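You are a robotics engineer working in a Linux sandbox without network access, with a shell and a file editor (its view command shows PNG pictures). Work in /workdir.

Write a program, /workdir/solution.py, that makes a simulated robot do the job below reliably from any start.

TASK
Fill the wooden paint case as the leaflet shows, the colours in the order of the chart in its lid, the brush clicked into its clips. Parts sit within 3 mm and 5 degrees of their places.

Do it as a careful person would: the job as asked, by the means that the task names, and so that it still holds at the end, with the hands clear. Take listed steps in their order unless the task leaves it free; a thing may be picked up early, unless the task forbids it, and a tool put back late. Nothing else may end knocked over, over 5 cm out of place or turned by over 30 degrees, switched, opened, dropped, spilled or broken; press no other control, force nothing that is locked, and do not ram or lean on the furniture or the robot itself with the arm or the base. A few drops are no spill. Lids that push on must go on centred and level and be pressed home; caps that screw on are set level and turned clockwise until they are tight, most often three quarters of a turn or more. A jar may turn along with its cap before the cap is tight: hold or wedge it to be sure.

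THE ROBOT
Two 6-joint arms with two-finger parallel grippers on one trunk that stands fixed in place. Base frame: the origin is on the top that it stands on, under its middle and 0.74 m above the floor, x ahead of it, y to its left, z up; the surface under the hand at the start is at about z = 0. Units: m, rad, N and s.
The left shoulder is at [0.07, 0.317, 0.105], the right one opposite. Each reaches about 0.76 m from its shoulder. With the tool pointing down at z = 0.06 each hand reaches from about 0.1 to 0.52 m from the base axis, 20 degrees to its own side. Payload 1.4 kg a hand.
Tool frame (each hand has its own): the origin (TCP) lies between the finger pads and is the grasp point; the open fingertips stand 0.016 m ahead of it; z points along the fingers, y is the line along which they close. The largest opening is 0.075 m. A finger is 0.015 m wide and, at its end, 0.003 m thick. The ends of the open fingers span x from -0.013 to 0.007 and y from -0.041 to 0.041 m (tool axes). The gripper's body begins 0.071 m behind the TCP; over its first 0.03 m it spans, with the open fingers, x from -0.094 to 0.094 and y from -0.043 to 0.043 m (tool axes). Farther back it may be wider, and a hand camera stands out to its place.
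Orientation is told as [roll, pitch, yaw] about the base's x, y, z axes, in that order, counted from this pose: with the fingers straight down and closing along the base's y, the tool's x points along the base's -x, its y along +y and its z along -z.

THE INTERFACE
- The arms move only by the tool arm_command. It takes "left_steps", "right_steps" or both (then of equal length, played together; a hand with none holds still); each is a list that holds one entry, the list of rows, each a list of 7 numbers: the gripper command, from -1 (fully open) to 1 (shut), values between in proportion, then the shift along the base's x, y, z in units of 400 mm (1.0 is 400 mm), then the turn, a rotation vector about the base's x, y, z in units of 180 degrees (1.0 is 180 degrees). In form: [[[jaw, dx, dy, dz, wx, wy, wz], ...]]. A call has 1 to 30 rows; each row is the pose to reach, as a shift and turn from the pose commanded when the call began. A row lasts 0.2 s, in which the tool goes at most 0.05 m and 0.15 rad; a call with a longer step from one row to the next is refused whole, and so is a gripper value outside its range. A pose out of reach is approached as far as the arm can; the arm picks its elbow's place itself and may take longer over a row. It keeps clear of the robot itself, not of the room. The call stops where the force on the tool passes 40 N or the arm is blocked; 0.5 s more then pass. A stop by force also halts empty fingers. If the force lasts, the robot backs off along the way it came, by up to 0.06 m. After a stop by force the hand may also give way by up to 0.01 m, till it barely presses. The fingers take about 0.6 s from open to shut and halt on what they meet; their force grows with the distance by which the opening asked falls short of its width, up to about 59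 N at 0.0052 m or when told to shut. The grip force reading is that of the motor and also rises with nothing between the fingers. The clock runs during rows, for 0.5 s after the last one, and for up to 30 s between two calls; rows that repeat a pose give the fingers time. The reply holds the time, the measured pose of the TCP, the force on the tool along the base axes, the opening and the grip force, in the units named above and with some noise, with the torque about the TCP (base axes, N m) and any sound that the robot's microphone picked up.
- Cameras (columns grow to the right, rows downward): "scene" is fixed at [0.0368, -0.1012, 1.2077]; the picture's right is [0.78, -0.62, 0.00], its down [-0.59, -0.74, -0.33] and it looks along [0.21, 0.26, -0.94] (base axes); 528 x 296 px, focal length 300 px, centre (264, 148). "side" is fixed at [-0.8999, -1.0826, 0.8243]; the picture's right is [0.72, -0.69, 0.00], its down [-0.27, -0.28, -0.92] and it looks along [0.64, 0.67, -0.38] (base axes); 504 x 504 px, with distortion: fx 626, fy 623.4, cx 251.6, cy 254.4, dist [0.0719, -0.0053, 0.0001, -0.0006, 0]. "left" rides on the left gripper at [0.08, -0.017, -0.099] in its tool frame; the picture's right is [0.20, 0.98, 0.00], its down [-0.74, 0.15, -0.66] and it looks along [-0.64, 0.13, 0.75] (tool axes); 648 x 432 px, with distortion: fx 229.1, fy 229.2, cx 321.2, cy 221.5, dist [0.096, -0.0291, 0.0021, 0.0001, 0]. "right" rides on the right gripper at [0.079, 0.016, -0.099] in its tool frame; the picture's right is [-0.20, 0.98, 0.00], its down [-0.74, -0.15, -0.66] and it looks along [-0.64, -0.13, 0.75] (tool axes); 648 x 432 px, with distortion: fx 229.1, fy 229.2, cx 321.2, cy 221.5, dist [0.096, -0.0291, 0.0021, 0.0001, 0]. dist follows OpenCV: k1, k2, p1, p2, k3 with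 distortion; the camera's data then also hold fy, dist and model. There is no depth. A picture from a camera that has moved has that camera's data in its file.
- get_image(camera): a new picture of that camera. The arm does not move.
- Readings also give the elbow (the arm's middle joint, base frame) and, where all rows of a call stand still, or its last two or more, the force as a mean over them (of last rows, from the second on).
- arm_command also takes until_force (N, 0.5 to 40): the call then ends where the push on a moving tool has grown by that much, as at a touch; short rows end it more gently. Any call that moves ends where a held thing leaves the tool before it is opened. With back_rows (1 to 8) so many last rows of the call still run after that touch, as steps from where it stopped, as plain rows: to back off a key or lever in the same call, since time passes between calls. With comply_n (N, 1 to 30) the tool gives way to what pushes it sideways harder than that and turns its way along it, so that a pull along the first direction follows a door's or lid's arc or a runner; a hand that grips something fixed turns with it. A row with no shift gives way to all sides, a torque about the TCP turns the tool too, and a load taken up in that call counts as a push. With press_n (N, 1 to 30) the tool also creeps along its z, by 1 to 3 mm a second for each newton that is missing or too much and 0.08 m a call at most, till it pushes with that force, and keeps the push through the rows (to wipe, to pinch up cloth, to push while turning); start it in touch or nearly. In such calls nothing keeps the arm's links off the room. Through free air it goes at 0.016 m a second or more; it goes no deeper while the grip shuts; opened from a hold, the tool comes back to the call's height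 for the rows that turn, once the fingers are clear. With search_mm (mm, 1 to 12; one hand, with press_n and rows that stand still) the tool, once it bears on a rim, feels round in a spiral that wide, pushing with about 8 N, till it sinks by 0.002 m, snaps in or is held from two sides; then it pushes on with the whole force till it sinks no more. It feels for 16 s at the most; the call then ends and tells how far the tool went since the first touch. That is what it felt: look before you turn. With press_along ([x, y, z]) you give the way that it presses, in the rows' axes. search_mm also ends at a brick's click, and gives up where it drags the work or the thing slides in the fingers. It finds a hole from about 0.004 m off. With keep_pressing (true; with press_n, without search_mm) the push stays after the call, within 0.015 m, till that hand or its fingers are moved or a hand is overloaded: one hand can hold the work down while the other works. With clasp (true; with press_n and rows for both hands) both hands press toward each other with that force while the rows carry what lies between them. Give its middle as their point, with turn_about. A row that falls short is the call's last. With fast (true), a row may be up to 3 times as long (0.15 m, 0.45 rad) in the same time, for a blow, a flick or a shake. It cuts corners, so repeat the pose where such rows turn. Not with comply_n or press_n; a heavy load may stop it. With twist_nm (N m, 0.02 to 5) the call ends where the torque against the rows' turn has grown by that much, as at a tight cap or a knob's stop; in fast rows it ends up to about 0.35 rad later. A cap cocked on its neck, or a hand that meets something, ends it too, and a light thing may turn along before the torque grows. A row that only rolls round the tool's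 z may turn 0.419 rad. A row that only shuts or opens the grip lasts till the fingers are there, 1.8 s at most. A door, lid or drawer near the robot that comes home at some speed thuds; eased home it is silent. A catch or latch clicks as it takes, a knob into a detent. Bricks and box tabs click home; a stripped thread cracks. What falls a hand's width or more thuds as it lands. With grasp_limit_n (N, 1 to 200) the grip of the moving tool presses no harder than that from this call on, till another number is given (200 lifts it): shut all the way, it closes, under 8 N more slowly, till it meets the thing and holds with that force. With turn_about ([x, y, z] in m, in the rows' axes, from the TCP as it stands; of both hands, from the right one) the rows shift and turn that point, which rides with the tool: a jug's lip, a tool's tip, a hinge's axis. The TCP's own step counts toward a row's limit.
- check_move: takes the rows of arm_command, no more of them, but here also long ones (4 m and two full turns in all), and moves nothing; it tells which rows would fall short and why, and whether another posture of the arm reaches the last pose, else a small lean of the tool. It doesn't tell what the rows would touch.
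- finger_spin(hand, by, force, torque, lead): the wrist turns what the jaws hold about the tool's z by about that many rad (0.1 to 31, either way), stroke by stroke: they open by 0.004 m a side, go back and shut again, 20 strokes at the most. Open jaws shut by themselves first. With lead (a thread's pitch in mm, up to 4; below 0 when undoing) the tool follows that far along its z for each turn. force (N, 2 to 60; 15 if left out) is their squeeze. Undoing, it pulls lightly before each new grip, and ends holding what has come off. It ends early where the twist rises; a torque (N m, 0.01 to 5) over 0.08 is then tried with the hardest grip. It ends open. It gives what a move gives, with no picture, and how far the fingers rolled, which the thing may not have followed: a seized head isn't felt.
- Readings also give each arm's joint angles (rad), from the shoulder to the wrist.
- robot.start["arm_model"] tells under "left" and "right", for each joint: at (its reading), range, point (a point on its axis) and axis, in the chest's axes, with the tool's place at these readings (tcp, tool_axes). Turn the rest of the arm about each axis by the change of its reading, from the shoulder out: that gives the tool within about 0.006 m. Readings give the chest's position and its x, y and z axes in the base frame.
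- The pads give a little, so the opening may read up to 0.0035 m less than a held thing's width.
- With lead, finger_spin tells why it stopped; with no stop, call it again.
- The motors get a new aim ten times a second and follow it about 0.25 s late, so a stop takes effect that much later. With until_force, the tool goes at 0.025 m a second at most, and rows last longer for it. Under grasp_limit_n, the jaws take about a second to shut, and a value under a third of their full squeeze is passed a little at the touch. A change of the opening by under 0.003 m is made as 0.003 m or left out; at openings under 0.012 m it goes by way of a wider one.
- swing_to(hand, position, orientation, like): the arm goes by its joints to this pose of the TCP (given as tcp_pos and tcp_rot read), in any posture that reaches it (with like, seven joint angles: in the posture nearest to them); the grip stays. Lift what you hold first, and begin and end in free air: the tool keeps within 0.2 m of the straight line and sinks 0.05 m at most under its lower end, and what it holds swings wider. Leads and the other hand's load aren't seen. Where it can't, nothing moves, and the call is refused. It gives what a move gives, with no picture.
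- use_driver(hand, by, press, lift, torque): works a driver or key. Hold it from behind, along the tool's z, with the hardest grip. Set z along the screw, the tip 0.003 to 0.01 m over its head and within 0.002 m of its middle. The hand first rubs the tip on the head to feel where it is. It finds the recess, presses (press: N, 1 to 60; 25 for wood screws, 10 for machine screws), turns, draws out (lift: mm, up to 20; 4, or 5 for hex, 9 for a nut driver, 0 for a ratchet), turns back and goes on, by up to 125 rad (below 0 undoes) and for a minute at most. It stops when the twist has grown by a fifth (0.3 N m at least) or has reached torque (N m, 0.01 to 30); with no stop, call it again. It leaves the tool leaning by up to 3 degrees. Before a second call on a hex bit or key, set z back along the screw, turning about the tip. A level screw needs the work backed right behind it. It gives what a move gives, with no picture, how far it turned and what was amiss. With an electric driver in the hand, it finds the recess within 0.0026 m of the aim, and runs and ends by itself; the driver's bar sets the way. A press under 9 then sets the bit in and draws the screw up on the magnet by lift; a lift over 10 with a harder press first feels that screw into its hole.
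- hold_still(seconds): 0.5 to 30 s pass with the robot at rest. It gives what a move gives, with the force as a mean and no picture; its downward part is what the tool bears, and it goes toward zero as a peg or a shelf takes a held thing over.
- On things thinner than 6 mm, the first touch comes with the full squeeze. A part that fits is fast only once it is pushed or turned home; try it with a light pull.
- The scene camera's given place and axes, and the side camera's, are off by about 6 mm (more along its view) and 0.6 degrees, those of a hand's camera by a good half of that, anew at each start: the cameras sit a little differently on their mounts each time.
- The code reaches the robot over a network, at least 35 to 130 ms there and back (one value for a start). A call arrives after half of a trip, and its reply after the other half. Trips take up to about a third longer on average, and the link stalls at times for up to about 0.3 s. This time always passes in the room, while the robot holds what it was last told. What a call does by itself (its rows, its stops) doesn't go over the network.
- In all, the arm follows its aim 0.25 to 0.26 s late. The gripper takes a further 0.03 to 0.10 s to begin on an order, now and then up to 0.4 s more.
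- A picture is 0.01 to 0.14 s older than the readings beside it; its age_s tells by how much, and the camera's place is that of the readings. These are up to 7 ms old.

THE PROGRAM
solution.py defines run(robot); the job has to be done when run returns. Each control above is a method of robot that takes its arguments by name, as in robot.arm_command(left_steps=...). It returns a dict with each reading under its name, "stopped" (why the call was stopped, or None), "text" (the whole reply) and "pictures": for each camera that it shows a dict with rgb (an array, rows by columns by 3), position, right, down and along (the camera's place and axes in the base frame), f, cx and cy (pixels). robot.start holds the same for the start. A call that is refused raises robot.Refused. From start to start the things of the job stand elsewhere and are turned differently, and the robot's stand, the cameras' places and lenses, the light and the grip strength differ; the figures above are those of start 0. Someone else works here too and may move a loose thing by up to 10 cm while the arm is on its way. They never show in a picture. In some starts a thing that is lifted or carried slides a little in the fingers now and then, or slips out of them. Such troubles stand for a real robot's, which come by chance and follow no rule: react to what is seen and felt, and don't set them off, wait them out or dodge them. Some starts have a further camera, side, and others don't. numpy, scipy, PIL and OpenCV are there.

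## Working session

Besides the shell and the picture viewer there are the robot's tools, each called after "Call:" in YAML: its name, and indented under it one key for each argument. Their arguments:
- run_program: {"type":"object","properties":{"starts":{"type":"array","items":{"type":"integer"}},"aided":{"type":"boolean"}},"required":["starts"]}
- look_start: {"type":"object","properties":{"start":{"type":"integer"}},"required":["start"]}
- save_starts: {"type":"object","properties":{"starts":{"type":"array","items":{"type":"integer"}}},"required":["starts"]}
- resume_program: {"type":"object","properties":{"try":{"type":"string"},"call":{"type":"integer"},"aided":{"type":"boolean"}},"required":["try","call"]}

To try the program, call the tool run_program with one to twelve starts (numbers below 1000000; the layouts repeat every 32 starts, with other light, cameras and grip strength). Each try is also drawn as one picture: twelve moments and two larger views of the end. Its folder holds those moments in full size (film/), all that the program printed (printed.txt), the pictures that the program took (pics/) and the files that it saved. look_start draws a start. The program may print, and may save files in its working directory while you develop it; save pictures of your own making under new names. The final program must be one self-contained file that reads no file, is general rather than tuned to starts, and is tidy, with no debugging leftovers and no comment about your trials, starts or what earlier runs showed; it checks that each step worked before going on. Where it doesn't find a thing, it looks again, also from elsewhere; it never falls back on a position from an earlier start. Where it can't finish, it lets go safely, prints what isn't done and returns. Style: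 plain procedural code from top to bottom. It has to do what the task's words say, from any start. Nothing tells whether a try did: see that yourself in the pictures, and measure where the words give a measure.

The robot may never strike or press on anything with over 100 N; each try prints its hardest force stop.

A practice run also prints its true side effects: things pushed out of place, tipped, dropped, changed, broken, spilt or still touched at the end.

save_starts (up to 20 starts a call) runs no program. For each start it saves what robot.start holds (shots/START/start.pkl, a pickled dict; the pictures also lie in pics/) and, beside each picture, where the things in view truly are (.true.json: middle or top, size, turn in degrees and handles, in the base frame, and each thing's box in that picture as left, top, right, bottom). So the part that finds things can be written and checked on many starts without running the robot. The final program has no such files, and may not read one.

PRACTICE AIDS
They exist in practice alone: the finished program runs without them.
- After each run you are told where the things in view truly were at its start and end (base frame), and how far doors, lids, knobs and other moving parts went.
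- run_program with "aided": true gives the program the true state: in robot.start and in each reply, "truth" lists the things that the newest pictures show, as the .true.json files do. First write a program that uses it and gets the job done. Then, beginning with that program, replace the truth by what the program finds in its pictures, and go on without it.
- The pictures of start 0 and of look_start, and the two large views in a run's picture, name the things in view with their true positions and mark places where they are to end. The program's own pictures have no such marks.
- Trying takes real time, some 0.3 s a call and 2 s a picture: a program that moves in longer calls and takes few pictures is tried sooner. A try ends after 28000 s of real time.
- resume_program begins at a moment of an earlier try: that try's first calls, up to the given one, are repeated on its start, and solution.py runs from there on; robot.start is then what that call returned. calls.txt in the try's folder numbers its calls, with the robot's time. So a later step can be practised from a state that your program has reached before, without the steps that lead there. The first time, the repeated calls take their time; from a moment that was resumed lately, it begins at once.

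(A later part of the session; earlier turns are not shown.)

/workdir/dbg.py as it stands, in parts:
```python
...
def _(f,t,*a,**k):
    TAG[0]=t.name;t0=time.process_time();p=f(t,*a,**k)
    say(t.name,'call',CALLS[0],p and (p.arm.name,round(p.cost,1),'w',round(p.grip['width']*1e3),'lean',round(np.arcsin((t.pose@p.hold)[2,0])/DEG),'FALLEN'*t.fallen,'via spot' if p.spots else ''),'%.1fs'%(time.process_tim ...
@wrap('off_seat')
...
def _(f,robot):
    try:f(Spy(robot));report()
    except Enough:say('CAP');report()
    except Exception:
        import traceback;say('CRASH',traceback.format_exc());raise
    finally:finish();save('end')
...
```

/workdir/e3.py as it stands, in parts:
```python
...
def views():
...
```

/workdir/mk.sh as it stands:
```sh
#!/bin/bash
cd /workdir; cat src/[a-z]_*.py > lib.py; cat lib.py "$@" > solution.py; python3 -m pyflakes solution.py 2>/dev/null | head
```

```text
                                                    ~^^^^^^^^^^
  File "solution.py", line 2157, in _
    def _(f,arm,spots):t=arm.held;f(arm,spots);say('   c%d DOWN'%CALLS[0],t.name,t.fallen,truly(t))
                                  ~^^^^^^^^^^^
  File "solution.py", line 1702, in set_down
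    if thing.fallen or not locate(view, thing, spread_of(3, 2, .5, 5)):
                           ~~~~~~^^^^^^^^^^^^^^^^^^^^^^^^^^^^^^^^^^^^^
  File "solution.py", line 2076, in <lambda>
    f=globals()[name];globals()[name]=lambda *a,**k:g(f,*a,**k)
                                                    ~^^^^^^^^^^
  File "solution.py", line 2098, in _
    old=thing.pose;r=f(view,thing,*a);h=view.arm.held
                     ~^^^^^^^^^^^^^^^
  File "solution.py", line 1602, in locate
    fit = thing.pose is not None and measure(view, thing, thing.pose, spread)
                                     ~~~~~~~^^^^^^^^^^^^^^^^^^^^^^^^^^^^^^^^^
  File "solution.py", line 2076, in <lambda>
    f=globals()[name];globals()[name]=lambda *a,**k:g(f,*a,**k)
                                                    ~^^^^^^^^^^
  File "solution.py", line 2083, in _
    FITS[-1][3].append((thing.name,thing.kind+'!'*thing.fallen,inv(view.pose)@pose,r and r.pose,r and r.support,r and r.share));thing.dbg=r and (round(r.support,2),round(r.share,2))
                                              ~~~^~~~~~~~~~~~~
TypeError: can't multiply sequence by non-int of type 'numpy.bool'

start 6: the program crashed; ended at 531 s after 233 calls; force stops 0; side effects: none; picture: runs/018_start6/film.png
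truly, at the start (base frame, m): wooden paint case middle [0.316, -0.119, 0.013], turned -95.0 degrees; white pan insert middle [0.619, -0.439, 0.016], turned 111.0 degrees; yellow paint pan middle [0.162, 0.181, 0.008], turned 62.0 degrees; orange paint pan middle [0.304, -0.455, 0.008], turned -22.0 degrees; red paint pan middle [0.111, -0.463, 0.008], turned 113.0 degrees; pink paint pan middle [0.571, -0.09, 0.008], turned -120.0 degrees; purple paint pan middle [0.318, -0.551, 0.008], turned 47.0 degrees; blue paint pan middle [0.453, 0.039, 0.008], turned -92.0 degrees; teal paint pan middle [0.292, 0.086, 0.008], turned -22.0 degrees; green paint pan middle [0.241, -0.5, 0.008], turned 102.0 degrees; gold paint pan middle [0.229, 0.109, 0.008], turned -168.0 degrees; beige paint pan middle [0.299, 0.226, 0.008], turned -14.0 degrees; brown paint pan middle [0.261, -0.326, 0.008], turned -122.0 degrees; grey paint pan middle [0.306, 0.147, 0.008], turned -90.0 degrees; black paint pan middle [0.39, 0.261, 0.008], turned 8.0 degrees; white paint pan middle [0.154, -0.231, 0.008], turned 131.0 degrees
truly, at the end (base frame, m): wooden paint case middle [0.316, -0.119, 0.013], turned -95.0 degrees; white pan insert middle [0.318, -0.088, 0.023], turned 85.0 degrees; yellow paint pan middle [0.363, -0.002, 0.018], turned -95.0 degrees; orange paint pan middle [0.361, -0.031, 0.018], turned 85.0 degrees; red paint pan middle [0.358, -0.061, 0.018], turned -95.0 degrees; pink paint pan middle [0.356, -0.091, 0.018], turned -95.0 degrees; purple paint pan middle [0.353, -0.121, 0.018], turned -95.0 degrees; blue paint pan middle [0.127, -0.099, 0.008], turned -149.0 degrees; teal paint pan middle [0.292, 0.086, 0.008], turned -22.0 degrees; green paint pan middle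 [0.241, -0.5, 0.008], turned 102.0 degrees; gold paint pan middle [0.229, 0.109, 0.008], turned -168.0 degrees; beige paint pan middle [0.299, 0.226, 0.008], turned -14.0 degrees; brown paint pan middle [0.261, -0.326, 0.008], turned -122.0 degrees; grey paint pan middle [0.306, 0.147, 0.008], turned -90.0 degrees; black paint pan middle [0.39, 0.261, 0.008], turned 8.0 degrees; white paint pan middle [0.154, -0.231, 0.008], turned 131.0 degrees
a>
    f=globals()[name];globals()[name]=lambda *a,**k:g(f,*a,**k)
                                                    ~^^^^^^^^^^
  File "solution.py", line 2135, in _
    try:f(Spy(robot));report()
        ~^^^^^^^^^^^^
  File "solution.py", line 2025, in run
    attempt(carry_on, thing)
    ~~~~~~~^^^^^^^^^^^^^^^^^
  File "solution.py", line 1966, in attempt
    action()
    ~~~~~~^^
  File "solution.py", line 1964, in <lambda>
    for action in (lambda: step(*arguments), recover, recover):
                           ~~~~^^^^^^^^^^^^
  File "solution.py", line 2076, in <lambda>
    f=globals()[name];globals()[name]=lambda *a,**k:g(f,*a,**k)
                                                    ~^^^^^^^^^^
  File "solution.py", line 2152, in _
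    f(t)
    ~^^^
  File "solution.py", line 1996, in carry_on
    set_down(pick.arm, pick.spots or free_spots(thing))
    ~~~~~~~~^^^^^^^^^^^^^^^^^^^^^^^^^^^^^^^^^^^^^^^^^^^
  File "solution.py", line 2076, in <lambda>
    f=globals()[name];globals()[name]=lambda *a,**k:g(f,*a,**k)
                                                    ~^^^^^^^^^^
  File "solution.py", line 2157, in _
    def _(f,arm,spots):t=arm.held;f(arm,spots);say('   c%d DOWN'%CALLS[0],t.name,t.fallen,truly(t))
                                  ~^^^^^^^^^^^
  File "solution.py", line 1702, in set_down
    if thing.fallen or not locate(view, thing, spread_of(3, 2, .5, 5)):
                           ~~~~~~^^^^^^^^^^^^^^^^^^^^^^^^^^^^^^^^^^^^^
  File "solution.py", line 2076, in <lambda>
    f=globals()[name];globals()[name]=lambda *a,**k:g(f,*a,**k)
                                                    ~^^^^^^^^^^
  File "solution.py", line 2098, in _
    old=thing.pose;r=f(view,thing,*a);h=view.arm.held
                     ~^^^^^^^^^^^^^^^
  File "solution.py", line 1602, in locate
    fit = thing.pose is not None and measure(view, thing, thing.pose, spread)
                                     ~~~~~~~^^^^^^^^^^^^^^^^^^^^^^^^^^^^^^^^^
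  File "solution.py", line 2076, in <lambda>
    f=globals()[name];globals()[name]=lambda *a,**k:g(f,*a,**k)
                                                    ~^^^^^^^^^^
  File "solution.py", line 2083, in _
    FITS[-1][3].append((thing.name,thing.kind+'!'*thing.fallen,inv(view.pose)@pose,r and r.pose,r and r.support,r and r.share));thing.dbg=r and (round(r.support,2),round(r.share,2))
                                              ~~~^~~~~~~~~~~~~
TypeError: can't multiply sequence by non-int of type 'numpy.bool'

start 9: the program crashed; ended at 455 s after 181 calls; force stops 0; side effects: none; picture: runs/018_start9/film.png
truly, at the start (base frame, m): wooden paint case middle [0.338, -0.011, 0.013], turned -108.0 degrees; white pan insert middle [0.506, -0.334, 0.016], turned 16.0 degrees; yellow paint pan middle [0.128, 0.216, 0.008], turned -12.0 degrees; orange paint pan middle [0.593, -0.141, 0.008], turned -94.0 degrees; red paint pan middle [0.256, -0.233, 0.008], turned -131.0 degrees; pink paint pan middle [0.384, 0.189, 0.008], turned 14.0 degrees; purple paint pan middle [0.349, -0.513, 0.008], turned 169.0 degrees; blue paint pan middle [0.136, 0.04, 0.008], turned 142.0 degrees; teal paint pan middle [0.286, 0.331, 0.008], turned -90.0 degrees; green paint pan middle [0.178, -0.288, 0.008], turned 1.0 degrees; gold paint pan middle [0.228, 0.288, 0.008], turned -6.0 degrees; beige paint pan middle [0.509, 0.029, 0.008], turned -9.0 degrees; brown paint pan middle [0.285, -0.319, 0.008], turned 174.0 degrees; grey paint pan middle [0.345, 0.272, 0.008], turned -62.0 degrees; black paint pan middle [0.368, 0.34, 0.008], turned -165.0 degrees; white paint pan middle [0.188, -0.222, 0.008], turned 76.0 degrees
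truly, at the end (base frame, m): wooden paint case middle [0.337, -0.011, 0.013], turned -108.0 degrees; white pan insert middle [0.346, 0.019, 0.023], turned -108.0 degrees; yellow paint pan middle [0.122, -0.03, 0.008], turned -60.0 degrees; orange paint pan middle [0.593, -0.141, 0.008], turned -94.0 degrees; red paint pan middle [0.256, -0.233, 0.008], turned -131.0 degrees; pink paint pan middle [0.384, 0.189, 0.008], turned 14.0 degrees; purple paint pan middle [0.349, -0.513, 0.008], turned 169.0 degrees; blue paint pan middle [0.136, 0.04, 0.008], turned 142.0 degrees; teal paint pan middle [0.286, 0.331, 0.008], turned -90.0 degrees; green paint pan middle [0.178, -0.288, 0.008], turned 1.0 degrees; gold paint pan middle [0.228, 0.288, 0.008], turned -6.0 degrees; beige paint pan middle [0.509, 0.029, 0.008], turned -9.0 degrees; brown paint pan middle [0.285, -0.319, 0.008], turned 174.0 degrees; grey paint pan middle [0.345, 0.272, 0.008], turned -62.0 degrees; black paint pan middle [0.368, 0.34, 0.008], turned -165.0 degrees; white paint pan middle [0.188, -0.222, 0.008], turned 76.0 degrees
a>
    f=globals()[name];globals()[name]=lambda *a,**k:g(f,*a,**k)
                                                    ~^^^^^^^^^^
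  File "solution.py", line 2135, in _
    try:f(Spy(robot));report()
        ~^^^^^^^^^^^^
  File "solution.py", line 2025, in run
    attempt(carry_on, thing)
    ~~~~~~~^^^^^^^^^^^^^^^^^
  File "solution.py", line 1966, in attempt
    action()
    ~~~~~~^^
  File "solution.py", line 1964, in <lambda>
    for action in (lambda: step(*arguments), recover, recover):
                           ~~~~^^^^^^^^^^^^
  File "solution.py", line 2076, in <lambda>
    f=globals()[name];globals()[name]=lambda *a,**k:g(f,*a,**k)
                                                    ~^^^^^^^^^^
  File "solution.py", line 2152, in _
    f(t)
    ~^^^
  File "solution.py", line 1996, in carry_on
    set_down(pick.arm, pick.spots or free_spots(thing))
    ~~~~~~~~^^^^^^^^^^^^^^^^^^^^^^^^^^^^^^^^^^^^^^^^^^^
  File "solution.py", line 2076, in <lambda>
    f=globals()[name];globals()[name]=lambda *a,**k:g(f,*a,**k)
                                                    ~^^^^^^^^^^
  File "solution.py", line 2157, in _
    def _(f,arm,spots):t=arm.held;f(arm,spots);say('   c%d DOWN'%CALLS[0],t.name,t.fallen,truly(t))
                                  ~^^^^^^^^^^^
  File "solution.py", line 1702, in set_down
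    if thing.fallen or not locate(view, thing, spread_of(3, 2, .5, 5)):
                           ~~~~~~^^^^^^^^^^^^^^^^^^^^^^^^^^^^^^^^^^^^^
  File "solution.py", line 2076, in <lambda>
    f=globals()[name];globals()[name]=lambda *a,**k:g(f,*a,**k)
                                                    ~^^^^^^^^^^
  File "solution.py", line 2098, in _
    old=thing.pose;r=f(view,thing,*a);h=view.arm.held
                     ~^^^^^^^^^^^^^^^
  File "solution.py", line 1602, in locate
    fit = thing.pose is not None and measure(view, thing, thing.pose, spread)
                                     ~~~~~~~^^^^^^^^^^^^^^^^^^^^^^^^^^^^^^^^^
  File "solution.py", line 2076, in <lambda>
    f=globals()[name];globals()[name]=lambda *a,**k:g(f,*a,**k)
                                                    ~^^^^^^^^^^
  File "solution.py", line 2083, in _
    FITS[-1][3].append((thing.name,thing.kind+'!'*thing.fallen,inv(view.pose)@pose,r and r.pose,r and r.support,r and r.share));thing.dbg=r and (round(r.support,2),round(r.share,2))
                                              ~~~^~~~~~~~~~~~~
TypeError: can't multiply sequence by non-int of type 'numpy.bool'

start 13: the program ran to its end; ended at 1199 s after 539 calls; force stops 0; side effects: none; picture: runs/018_start13/film.png
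truly, at the start (base frame, m): wooden paint case middle [0.557, -0.015, 0.013], turned 13.0 degrees; white pan insert middle [0.605, -0.267, 0.016], turned 151.0 degrees; yellow paint pan middle [0.326, 0.466, 0.008], turned -177.0 degrees; orange paint pan middle [0.296, -0.195, 0.008], turned 92.0 degrees; red paint pan middle [0.183, -0.226, 0.008], turned 166.0 degrees; pink paint pan middle [0.444, 0.41, 0.008], turned 57.0 degrees; purple paint pan middle [0.339, -0.102, 0.008], turned 159.0 degrees; blue paint pan middle [0.249, 0.052, 0.008], turned 7.0 degrees; teal paint pan middle [0.346, 0.272, 0.008], turned 123.0 degrees; green paint pan middle [0.244, -0.278, 0.008], turned -34.0 degrees; gold paint pan middle [0.118, 0.046, 0.008], turned 173.0 degrees; beige paint pan middle [0.204, 0.242, 0.008], turned -95.0 degrees; brown paint pan middle [0.231, -0.02, 0.008], turned 27.0 degrees; grey paint pan middle [0.341, 0.406, 0.008], turned -116.0 degrees; black paint pan middle [0.256, 0.34, 0.008], turned -148.0 degrees; white paint pan middle [0.432, -0.385, 0.008], turned 178.0 degrees
truly, at the end (base frame, m): wooden paint case middle [0.526, -0.031, 0.013], turned 9.0 degrees; white pan insert middle [0.495, -0.035, 0.023], turned -171.0 degrees; yellow paint pan middle [0.4, -0.012, 0.018], turned -171.0 degrees; orange paint pan middle [0.43, -0.007, 0.018], turned 9.0 degrees; red paint pan middle [0.46, -0.003, 0.018], turned 9.0 degrees; pink paint pan middle [0.49, 0.002, 0.018], turned 9.0 degrees; purple paint pan middle [0.522, 0.008, 0.021], turned -171.0 degrees; blue paint pan middle [0.498, -0.027, 0.024], turned -81.0 degrees; teal paint pan middle [0.346, 0.272, 0.008], turned 123.0 degrees; green paint pan middle [0.244, -0.278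, 0.008], turned -34.0 degrees; gold paint pan middle [0.118, 0.046, 0.008], turned 173.0 degrees; beige paint pan middle [0.204, 0.242, 0.008], turned -95.0 degrees; brown paint pan middle [0.231, -0.02, 0.008], turned 27.0 degrees; grey paint pan middle [0.341, 0.406, 0.008], turned -116.0 degrees; black paint pan middle [0.256, 0.34, 0.008], turned -148.0 degrees; white paint pan middle [0.432, -0.385, 0.008], turned 178.0 degrees
```

```bash
cd /workdir
sed -i "s/'!'\*thing.fallen/'!'*bool(thing.fallen)/; s/'FALLEN'\*t.fallen/'FALLEN'*bool(t.fallen)/; s/say('CRASH',traceback.format_exc());raise/say('CRASH',traceback.format_exc())/" dbg.py
for s in 19 4 22 0 1 2 3 5 6 9; do echo "== $s"; grep -h "views\|PRINT\|MISSED\|NO WAY\|LOST\|FALLEN\|!!\|SLIDE\|DROP\|via spot\|SLID \|SEEK" runs/018_start$s/log.txt | grep -v "say(\|Error" | cut -c1-170 | head -14; done
```

```text
== 19
DROPTEST 19
  views 18 missing [] clock 146.0 calls 51 cpu 17 MB 174
DROP orange 109 [364.1 -215.7 78.9]
PRINT 110 dropped on purpose
   LOST orange (1.0, 0.33)
   SEEK orange 111
   c121 FALLEN orange 0.7 ('[344.4 -279.9 12.0]', 'up', '[-1.0 0.0 0.0]') last [364.0 -215.8 79.4] true [0.347, -0.292, 0.012] tilt 90 in case frame [321.8 -204.1 12.0] 1
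== 4
DROPTEST 4
  views 28 missing ['yellow', 'brown'] clock 258.8 calls 77 cpu 48 MB 194
insert call 77 ('right', 4.1, 'w', 16, 'lean', -16, '', 'via spot') 3.9s
   !! 85 stopped in row 5 (right hand): the held thing left the tool; the comma ['stopped in row 5 (right hand): the held thing left the tool; the commanded pose is now t
PRINT 85 the right arm stopped in row 5 (right hand): the held thing left the tool; the commanded pose is now the measured one
   LOST insert (0.98, 0.88)
   SEEK insert 87
   SEEK yellow 122
PRINT 141 the yellow cannot be found
   SEEK yellow 142
PRINT 161 the yellow cannot be found
   SEEK yellow 162
PRINT 180 the yellow cannot be found
   SEEK yellow 181
== 22
DROPTEST 22
  views 20 missing [] clock 177.1 calls 57 cpu 23 MB 184
   LOST insert (0.18, 0.89)
PRINT 59 the insert has been moved
   c91 load [0.61, 0.78] SLID [2.0 -0.8 -1.0 1.9 -3.9 -0.1] w35.3 F [-0.1 0.2 -0.4]
DROP red 171 [107.6 -155.4 106.2]
PRINT 172 dropped on purpose
   LOST red (0.79, 0.53)
   SEEK red 173
   c182 FALLEN red 0.63 ('[133.2 -93.2 16.0]', 'up', '[-0.0 0.0 -1.0]') last [107.6 -155.4 106.2] true [0.136, -0.09, 0.008] tilt 180 in case frame [140.0 -184.0 8.0] 1.5
== 0
  views 28 missing ['black'] clock 265.7 calls 76 cpu 49 MB 194
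   LOST yellow (0.07, 1.0)
PRINT 109 the yellow has been moved
   c175 load [0.41, 0.69] SLID [-0.7 -0.0 -1.0 0.4 13.6 -0.3] w35.0 F [1.9 0.3 -0.1]
   NO WAY IN
== 1
  views 18 missing [] clock 138.0 calls 49 cpu 17 MB 171
   c166 IN pink [1.9 8.9 7.4] MISSED
   c198 IN purple [5.9 8.5 8.2] MISSED
   NO WAY IN
== 2
  views 18 missing [] clock 143.0 calls 49 cpu 17 MB 173
insert call 49 ('right', 5.5, 'w', 16, 'lean', -40, '', 'via spot') 2.1s
orange call 107 ('right', 8.9, 'w', 42, 'lean', 24, '', 'via spot') 4.3s
== 3
  views 28 missing ['red', 'teal'] clock 280.9 calls 81 cpu 48 MB 195
   SEEK red 172
PRINT 194 the red cannot be found
   SEEK red 195
   c217 load [0.67, 0.95] SLID [1.9 0.2 -3.8 1.5 -10.6 0.9] w23.0 F [-0.9 -0.9 -1.1]
   c223 IN red [1.1 5.8 0.9] MISSED
   c235 IN red [1.0 5.5 0.9] MISSED
   c267 IN red [6.7 13.4 1.8] MISSED
   NO WAY IN
== 5
  views 28 missing ['yellow', 'teal'] clock 286.4 calls 82 cpu 48 MB 197
   SEEK yellow 102
   c158 IN orange [5.2 5.6 0.5] MISSED
   SEEK teal 271
PRINT 292 the teal cannot be found
   SEEK teal 293
PRINT 312 the teal cannot be found
   SEEK teal 313
PRINT 337 the teal cannot be found
   SEEK teal 338
teal call 356 ('right', 11.0, 'w', 31, 'lean', 24, '', 'via spot') 2.9s
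   c372 load [0.21, 0.49] SLID [2.3 -0.7 -1.9 2.9 -2.5 -5.6] w23.4 F [2.6 0.6 0.4]
   c374 load [0.48, 0.86] SLID [-2.2 2.0 2.3 3.1 3.4 -6.8] w23.4 F [-0.8 1.2 -1.1]
== 6
  views 22 missing [] clock 211.1 calls 61 cpu 32 MB 188
blue call 213 ('left', 10.3, 'w', 37, 'lean', 12, '', 'via spot') 3.9s
== 9
  views 28 missing ['beige'] clock 268.5 calls 79 cpu 49 MB 195
   LOST yellow (0.03, 1.0)
   LOST yellow (0.03, 1.0)
PRINT 112 the yellow is not where it was
   SEEK yellow 113
   c152 IN yellow [1.6 6.5 4.5] MISSED
   c170 load [0.57, 1.0] SLID [4.7 -0.0 -4.2 0.2 -14.7 -0.1] w35.1 F [1.9 -0.2 1.3]
   c170 IN yellow [0.9 4.7 14.8] MISSED
   NO WAY IN
   c174 load [0.61, 0.79] SLID [0.2 0.0 1.7 0.0 15.0 -0.1] w35.1 F [0.6 1.0 -0.5]
```

```bash
cd /workdir; grep -v " loc \| load " runs/018_start13/log.txt | cut -c1-170 | head -90
```

```text
  err median 0.4 bad []
  views 28 missing ['yellow'] clock 292.3 calls 84 cpu 49 MB 196
insert call 84 ('right', 1.5, 'w', 15, 'lean', -16, '', '') 0.1s
   pecks ['[-3.2 2.3 -5.2]', '[-1.4 -0.2 -11.7]']
   c101 IN insert [0.3 0.5 0.3] ok
   c105 seat insert True 1.00/0.73 [0.7 -0.3 -0.1 0.1 0.0] 1.00/0.73 [0.8 -0.3 -0.1 0.1 0.0] TRUE [1.5 -0.1 1.0]
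   SEEK yellow 105
   found True
yellow call 127 ('left', 2.5, 'w', 36, 'lean', -24, '', '') 0.1s
   pecks ['[-4.4 -1.4 0.2]', '[-2.9 1.3 -2.6]']
   c147 IN yellow [0.5 1.7 3.7] ok
   c151 seat yellow True 1.00/1.00 [-0.7 0.0 -0.2 0.2 2.1] 1.00/1.00 [-1.9 -0.0 0.4 0.5 3.2] TRUE [179.7 -76.2 -1.5]
orange call 151 ('right', 1.9, 'w', 36, 'lean', -16, '', '') 0.2s
   pecks ['[-0.4 -0.6 -1.5]', '[-0.5 -0.1 -3.7]']
   c174 IN orange [0.9 0.5 0.9] ok
   c178 seat orange True 1.00/1.00 [-0.2 0.1 -0.1 -0.3 1.4] 1.00/1.00 [-0.7 0.1 0.1 -0.7 2.2] TRUE [119.9 -76.5 -1.5]
red call 178 ('right', 3.9, 'w', 24, 'lean', 16, '', '') 0.2s
   pecks ['[0.1 1.1 -1.2]', '[-0.6 2.7 -1.8]']
   c210 IN red [0.7 2.5 0.3] ok
   c214 seat red True 1.00/0.97 [0.3 0.4 0.4 0.1 0.5] 1.00/0.97 [0.1 1.2 1.8 2.1 1.8] TRUE [59.1 -76.5 -1.5]
pink call 214 ('left', 3.4, 'w', 36, 'lean', -32, '', '') 0.1s
   pecks ['[-0.3 0.3 -0.5]', '[-0.8 0.1 -3.8]']
   c234 IN pink [1.5 1.2 3.6] ok
   c238 seat pink True 0.83/1.00 [-0.1 -0.3 0.2 0.2 -0.2] 0.83/1.00 [-0.3 -0.3 0.3 0.2 -0.2] TRUE [-0.5 -75.9 -1.5]
purple call 238 ('left', 3.3, 'w', 36, 'lean', -32, '', '') 0.2s
   pecks ['[-0.2 0.9 0.2]', '[-0.2 -1.0 -3.1]']
   c265 IN purple [1.6 1.1 4.1] ok
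   c269 seat purple True 1.00/1.00 [-0.3 -0.3 -0.1 0.2 0.5] 1.00/1.00 [-0.6 -0.3 0.0 0.2 0.7] TRUE [-59.2 -75.4 -1.5]
blue call 269 ('right', 4.4, 'w', 36, 'lean', -40, '', '') 0.2s
   pecks ['[-0.1 0.5 1.7]', '[0.9 0.5 -1.3]']
   c296 IN blue [2.0 2.3 3.4] ok
   c300 seat blue True 0.85/1.00 [0.3 0.6 0.4 0.2 -1.2] 0.85/1.00 [0.7 0.6 0.3 0.3 -1.7] TRUE [-120.2 -76.4 -1.5]
teal call 300 ('left', 69.4, 'w', 36, 'lean', 0, '', 'via spot') 1.6s
   better case pose True 2.2s
SLIDE 300 [-0.0 -42.0 -0.2 0.0 0.0 -0.0] []
   LOST insert (0.34, 0.81)
PRINT 302 the insert is not where it was
   SEEK insert 303
   c305 seat insert False TRUE [-0.2 -0.9 1.0]
   c307 seat insert False TRUE [-0.2 -0.9 1.0]
   LOST insert (0.34, 0.81)
   c309 seat insert False 0.32/0.69 [-1.3 0.5 -0.9 1.2 -1.2] 0.35/0.69 [0.4 -0.6 -0.1 7.1 -3.0] TRUE [-0.2 -0.9 1.0]
   c312 seat insert False TRUE [-0.2 -0.9 1.0]
   c315 seat insert False TRUE [-0.2 -0.9 1.0]
   c318 seat insert False TRUE [-0.2 -0.9 1.0]
   c323 seat insert False TRUE [-0.2 -0.9 1.0]
   found False
PRINT 323 the insert cannot be found
   SEEK insert 324
   c328 seat insert False TRUE [-0.2 -0.9 1.0]
   c331 seat insert False 0.55/0.67 [-1.5 -1.0 -1.4 0.2 -2.0] 0.71/0.67 [-3.6 -7.0 1.4 1.1 -0.7] TRUE [-0.2 -0.9 1.0]
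   c334 seat insert False TRUE [-0.2 -0.9 1.0]
   c338 seat insert False TRUE [-0.2 -0.9 1.0]
   c342 seat insert False 0.87/0.48 [-1.8 -3.7 -0.7 2.0 -1.1] 0.91/0.48 [-4.9 -6.4 2.8 1.7 -0.0] TRUE [-0.2 -0.9 1.0]
   found True
insert call 342 ('right', 0.5, 'w', 16, 'lean', 9, '', '') 0.2s
PRINT 353 the insert is not between the fingers
insert call 355 ('right', 1.8, 'w', 16, 'lean', 24, '', '') 0.2s
PRINT 365 the insert is not between the fingers
insert call 367 ('right', 1.8, 'w', 16, 'lean', -24, '', '') 0.2s
   LOST insert (0.47, 0.66)
PRINT 370 the insert is not where it was
   SEEK insert 371
   c373 seat insert False TRUE [0.9 -0.1 1.0]
   c375 seat insert False TRUE [0.9 -0.1 1.0]
   c378 seat insert False TRUE [0.9 -0.1 1.0]
   c381 seat insert False TRUE [0.9 -0.1 1.0]
   c384 seat insert False TRUE [0.9 -0.1 1.0]
   c387 seat insert False TRUE [0.9 -0.1 1.0]
   c390 seat insert False TRUE [0.9 -0.1 1.0]
   found False
PRINT 390 the insert cannot be found
   SEEK insert 391
   c393 seat insert False TRUE [0.9 -0.1 1.0]
   c396 seat insert False 0.49/0.60 [-0.3 -0.6 -0.7 0.8 0.1] 0.82/0.60 [-3.2 -0.5 -1.2 0.8 0.4] TRUE [0.9 -0.1 1.0]
   found True
insert call 396 ('right', 2.3, 'w', 16, 'lean', 8, '', '') 0.2s
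PRINT 409 the insert is not between the fingers
insert call 411 ('right', 2.8, 'w', 15, 'lean', -32, '', '') 0.2s
PRINT 417 the insert is not between the fingers
insert call 419 ('right', 3.0, 'w', 15, 'lean', -16, '', '') 0.2s
PRINT 429 the insert is not between the fingers
insert call 431 ('right', 3.1, 'w', 16, 'lean', -24, '', '') 0.2s
PRINT 442 the insert is not between the fingers
insert call 444 ('right', 3.3, 'w', 16, 'lean', 32, '', '') 0.2s
PRINT 456 the insert is not between the fingers
insert call 458 ('right', 3.7, 'w', 15, 'lean', -32, '', '') 0.2s
PRINT 468 the insert is not between the fingers
   !! 469 None ["right hand out of reach, approached as far as the arm can: row 1 (row 1: the arm can't take that pose from this posture; short by 0.0 m and 0.052 rad)", 
PRINT 469 the right arm fell short
```

```bash
cd /workdir; ls; wc -l src/*.py; nproc; free -g
```

```text
a2.py
base.py
cal1.py
cal2.py
coldata.pkl
d19.py
dbg.py
e1.py
e2.py
e3.py
ed.py
f1.py
f2.py
fake.py
kin.py
lib.py
m2.py
m3.py
m4.py
meas.py
mk.sh
mont.py
mv.py
p0.py
p1.py
p2.py
p3.py
p4.py
p5.py
pics
q0.py
q1.py
q2.py
q3.py
q4.py
q5.py
q6.py
q7.py
q8.py
r1.py
r2.py
r3.py
r4.py
r5.py
r6.py
r7.py
runs
selfcol.pkl
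shots
solution.py
src
start0
t1.py
t2.py
t3.py
t4.py
t5.py
t6.py
t7.py
t8.py
v
vis0.py
  178 src/a_geom.py
  121 src/b_shapes.py
   96 src/c_grips.py
  185 src/d_move.py
  105 src/e_view.py
  305 src/f_fit.py
  216 src/g_find.py
  221 src/h_survey.py
  136 src/i_plan.py
  327 src/j_handle.py
  143 src/z_run.py
 2033 total
2
               total        used        free      shared  buff/cache   available
Mem:               3           0           3           0           0           3
Swap:              0           0           0
```

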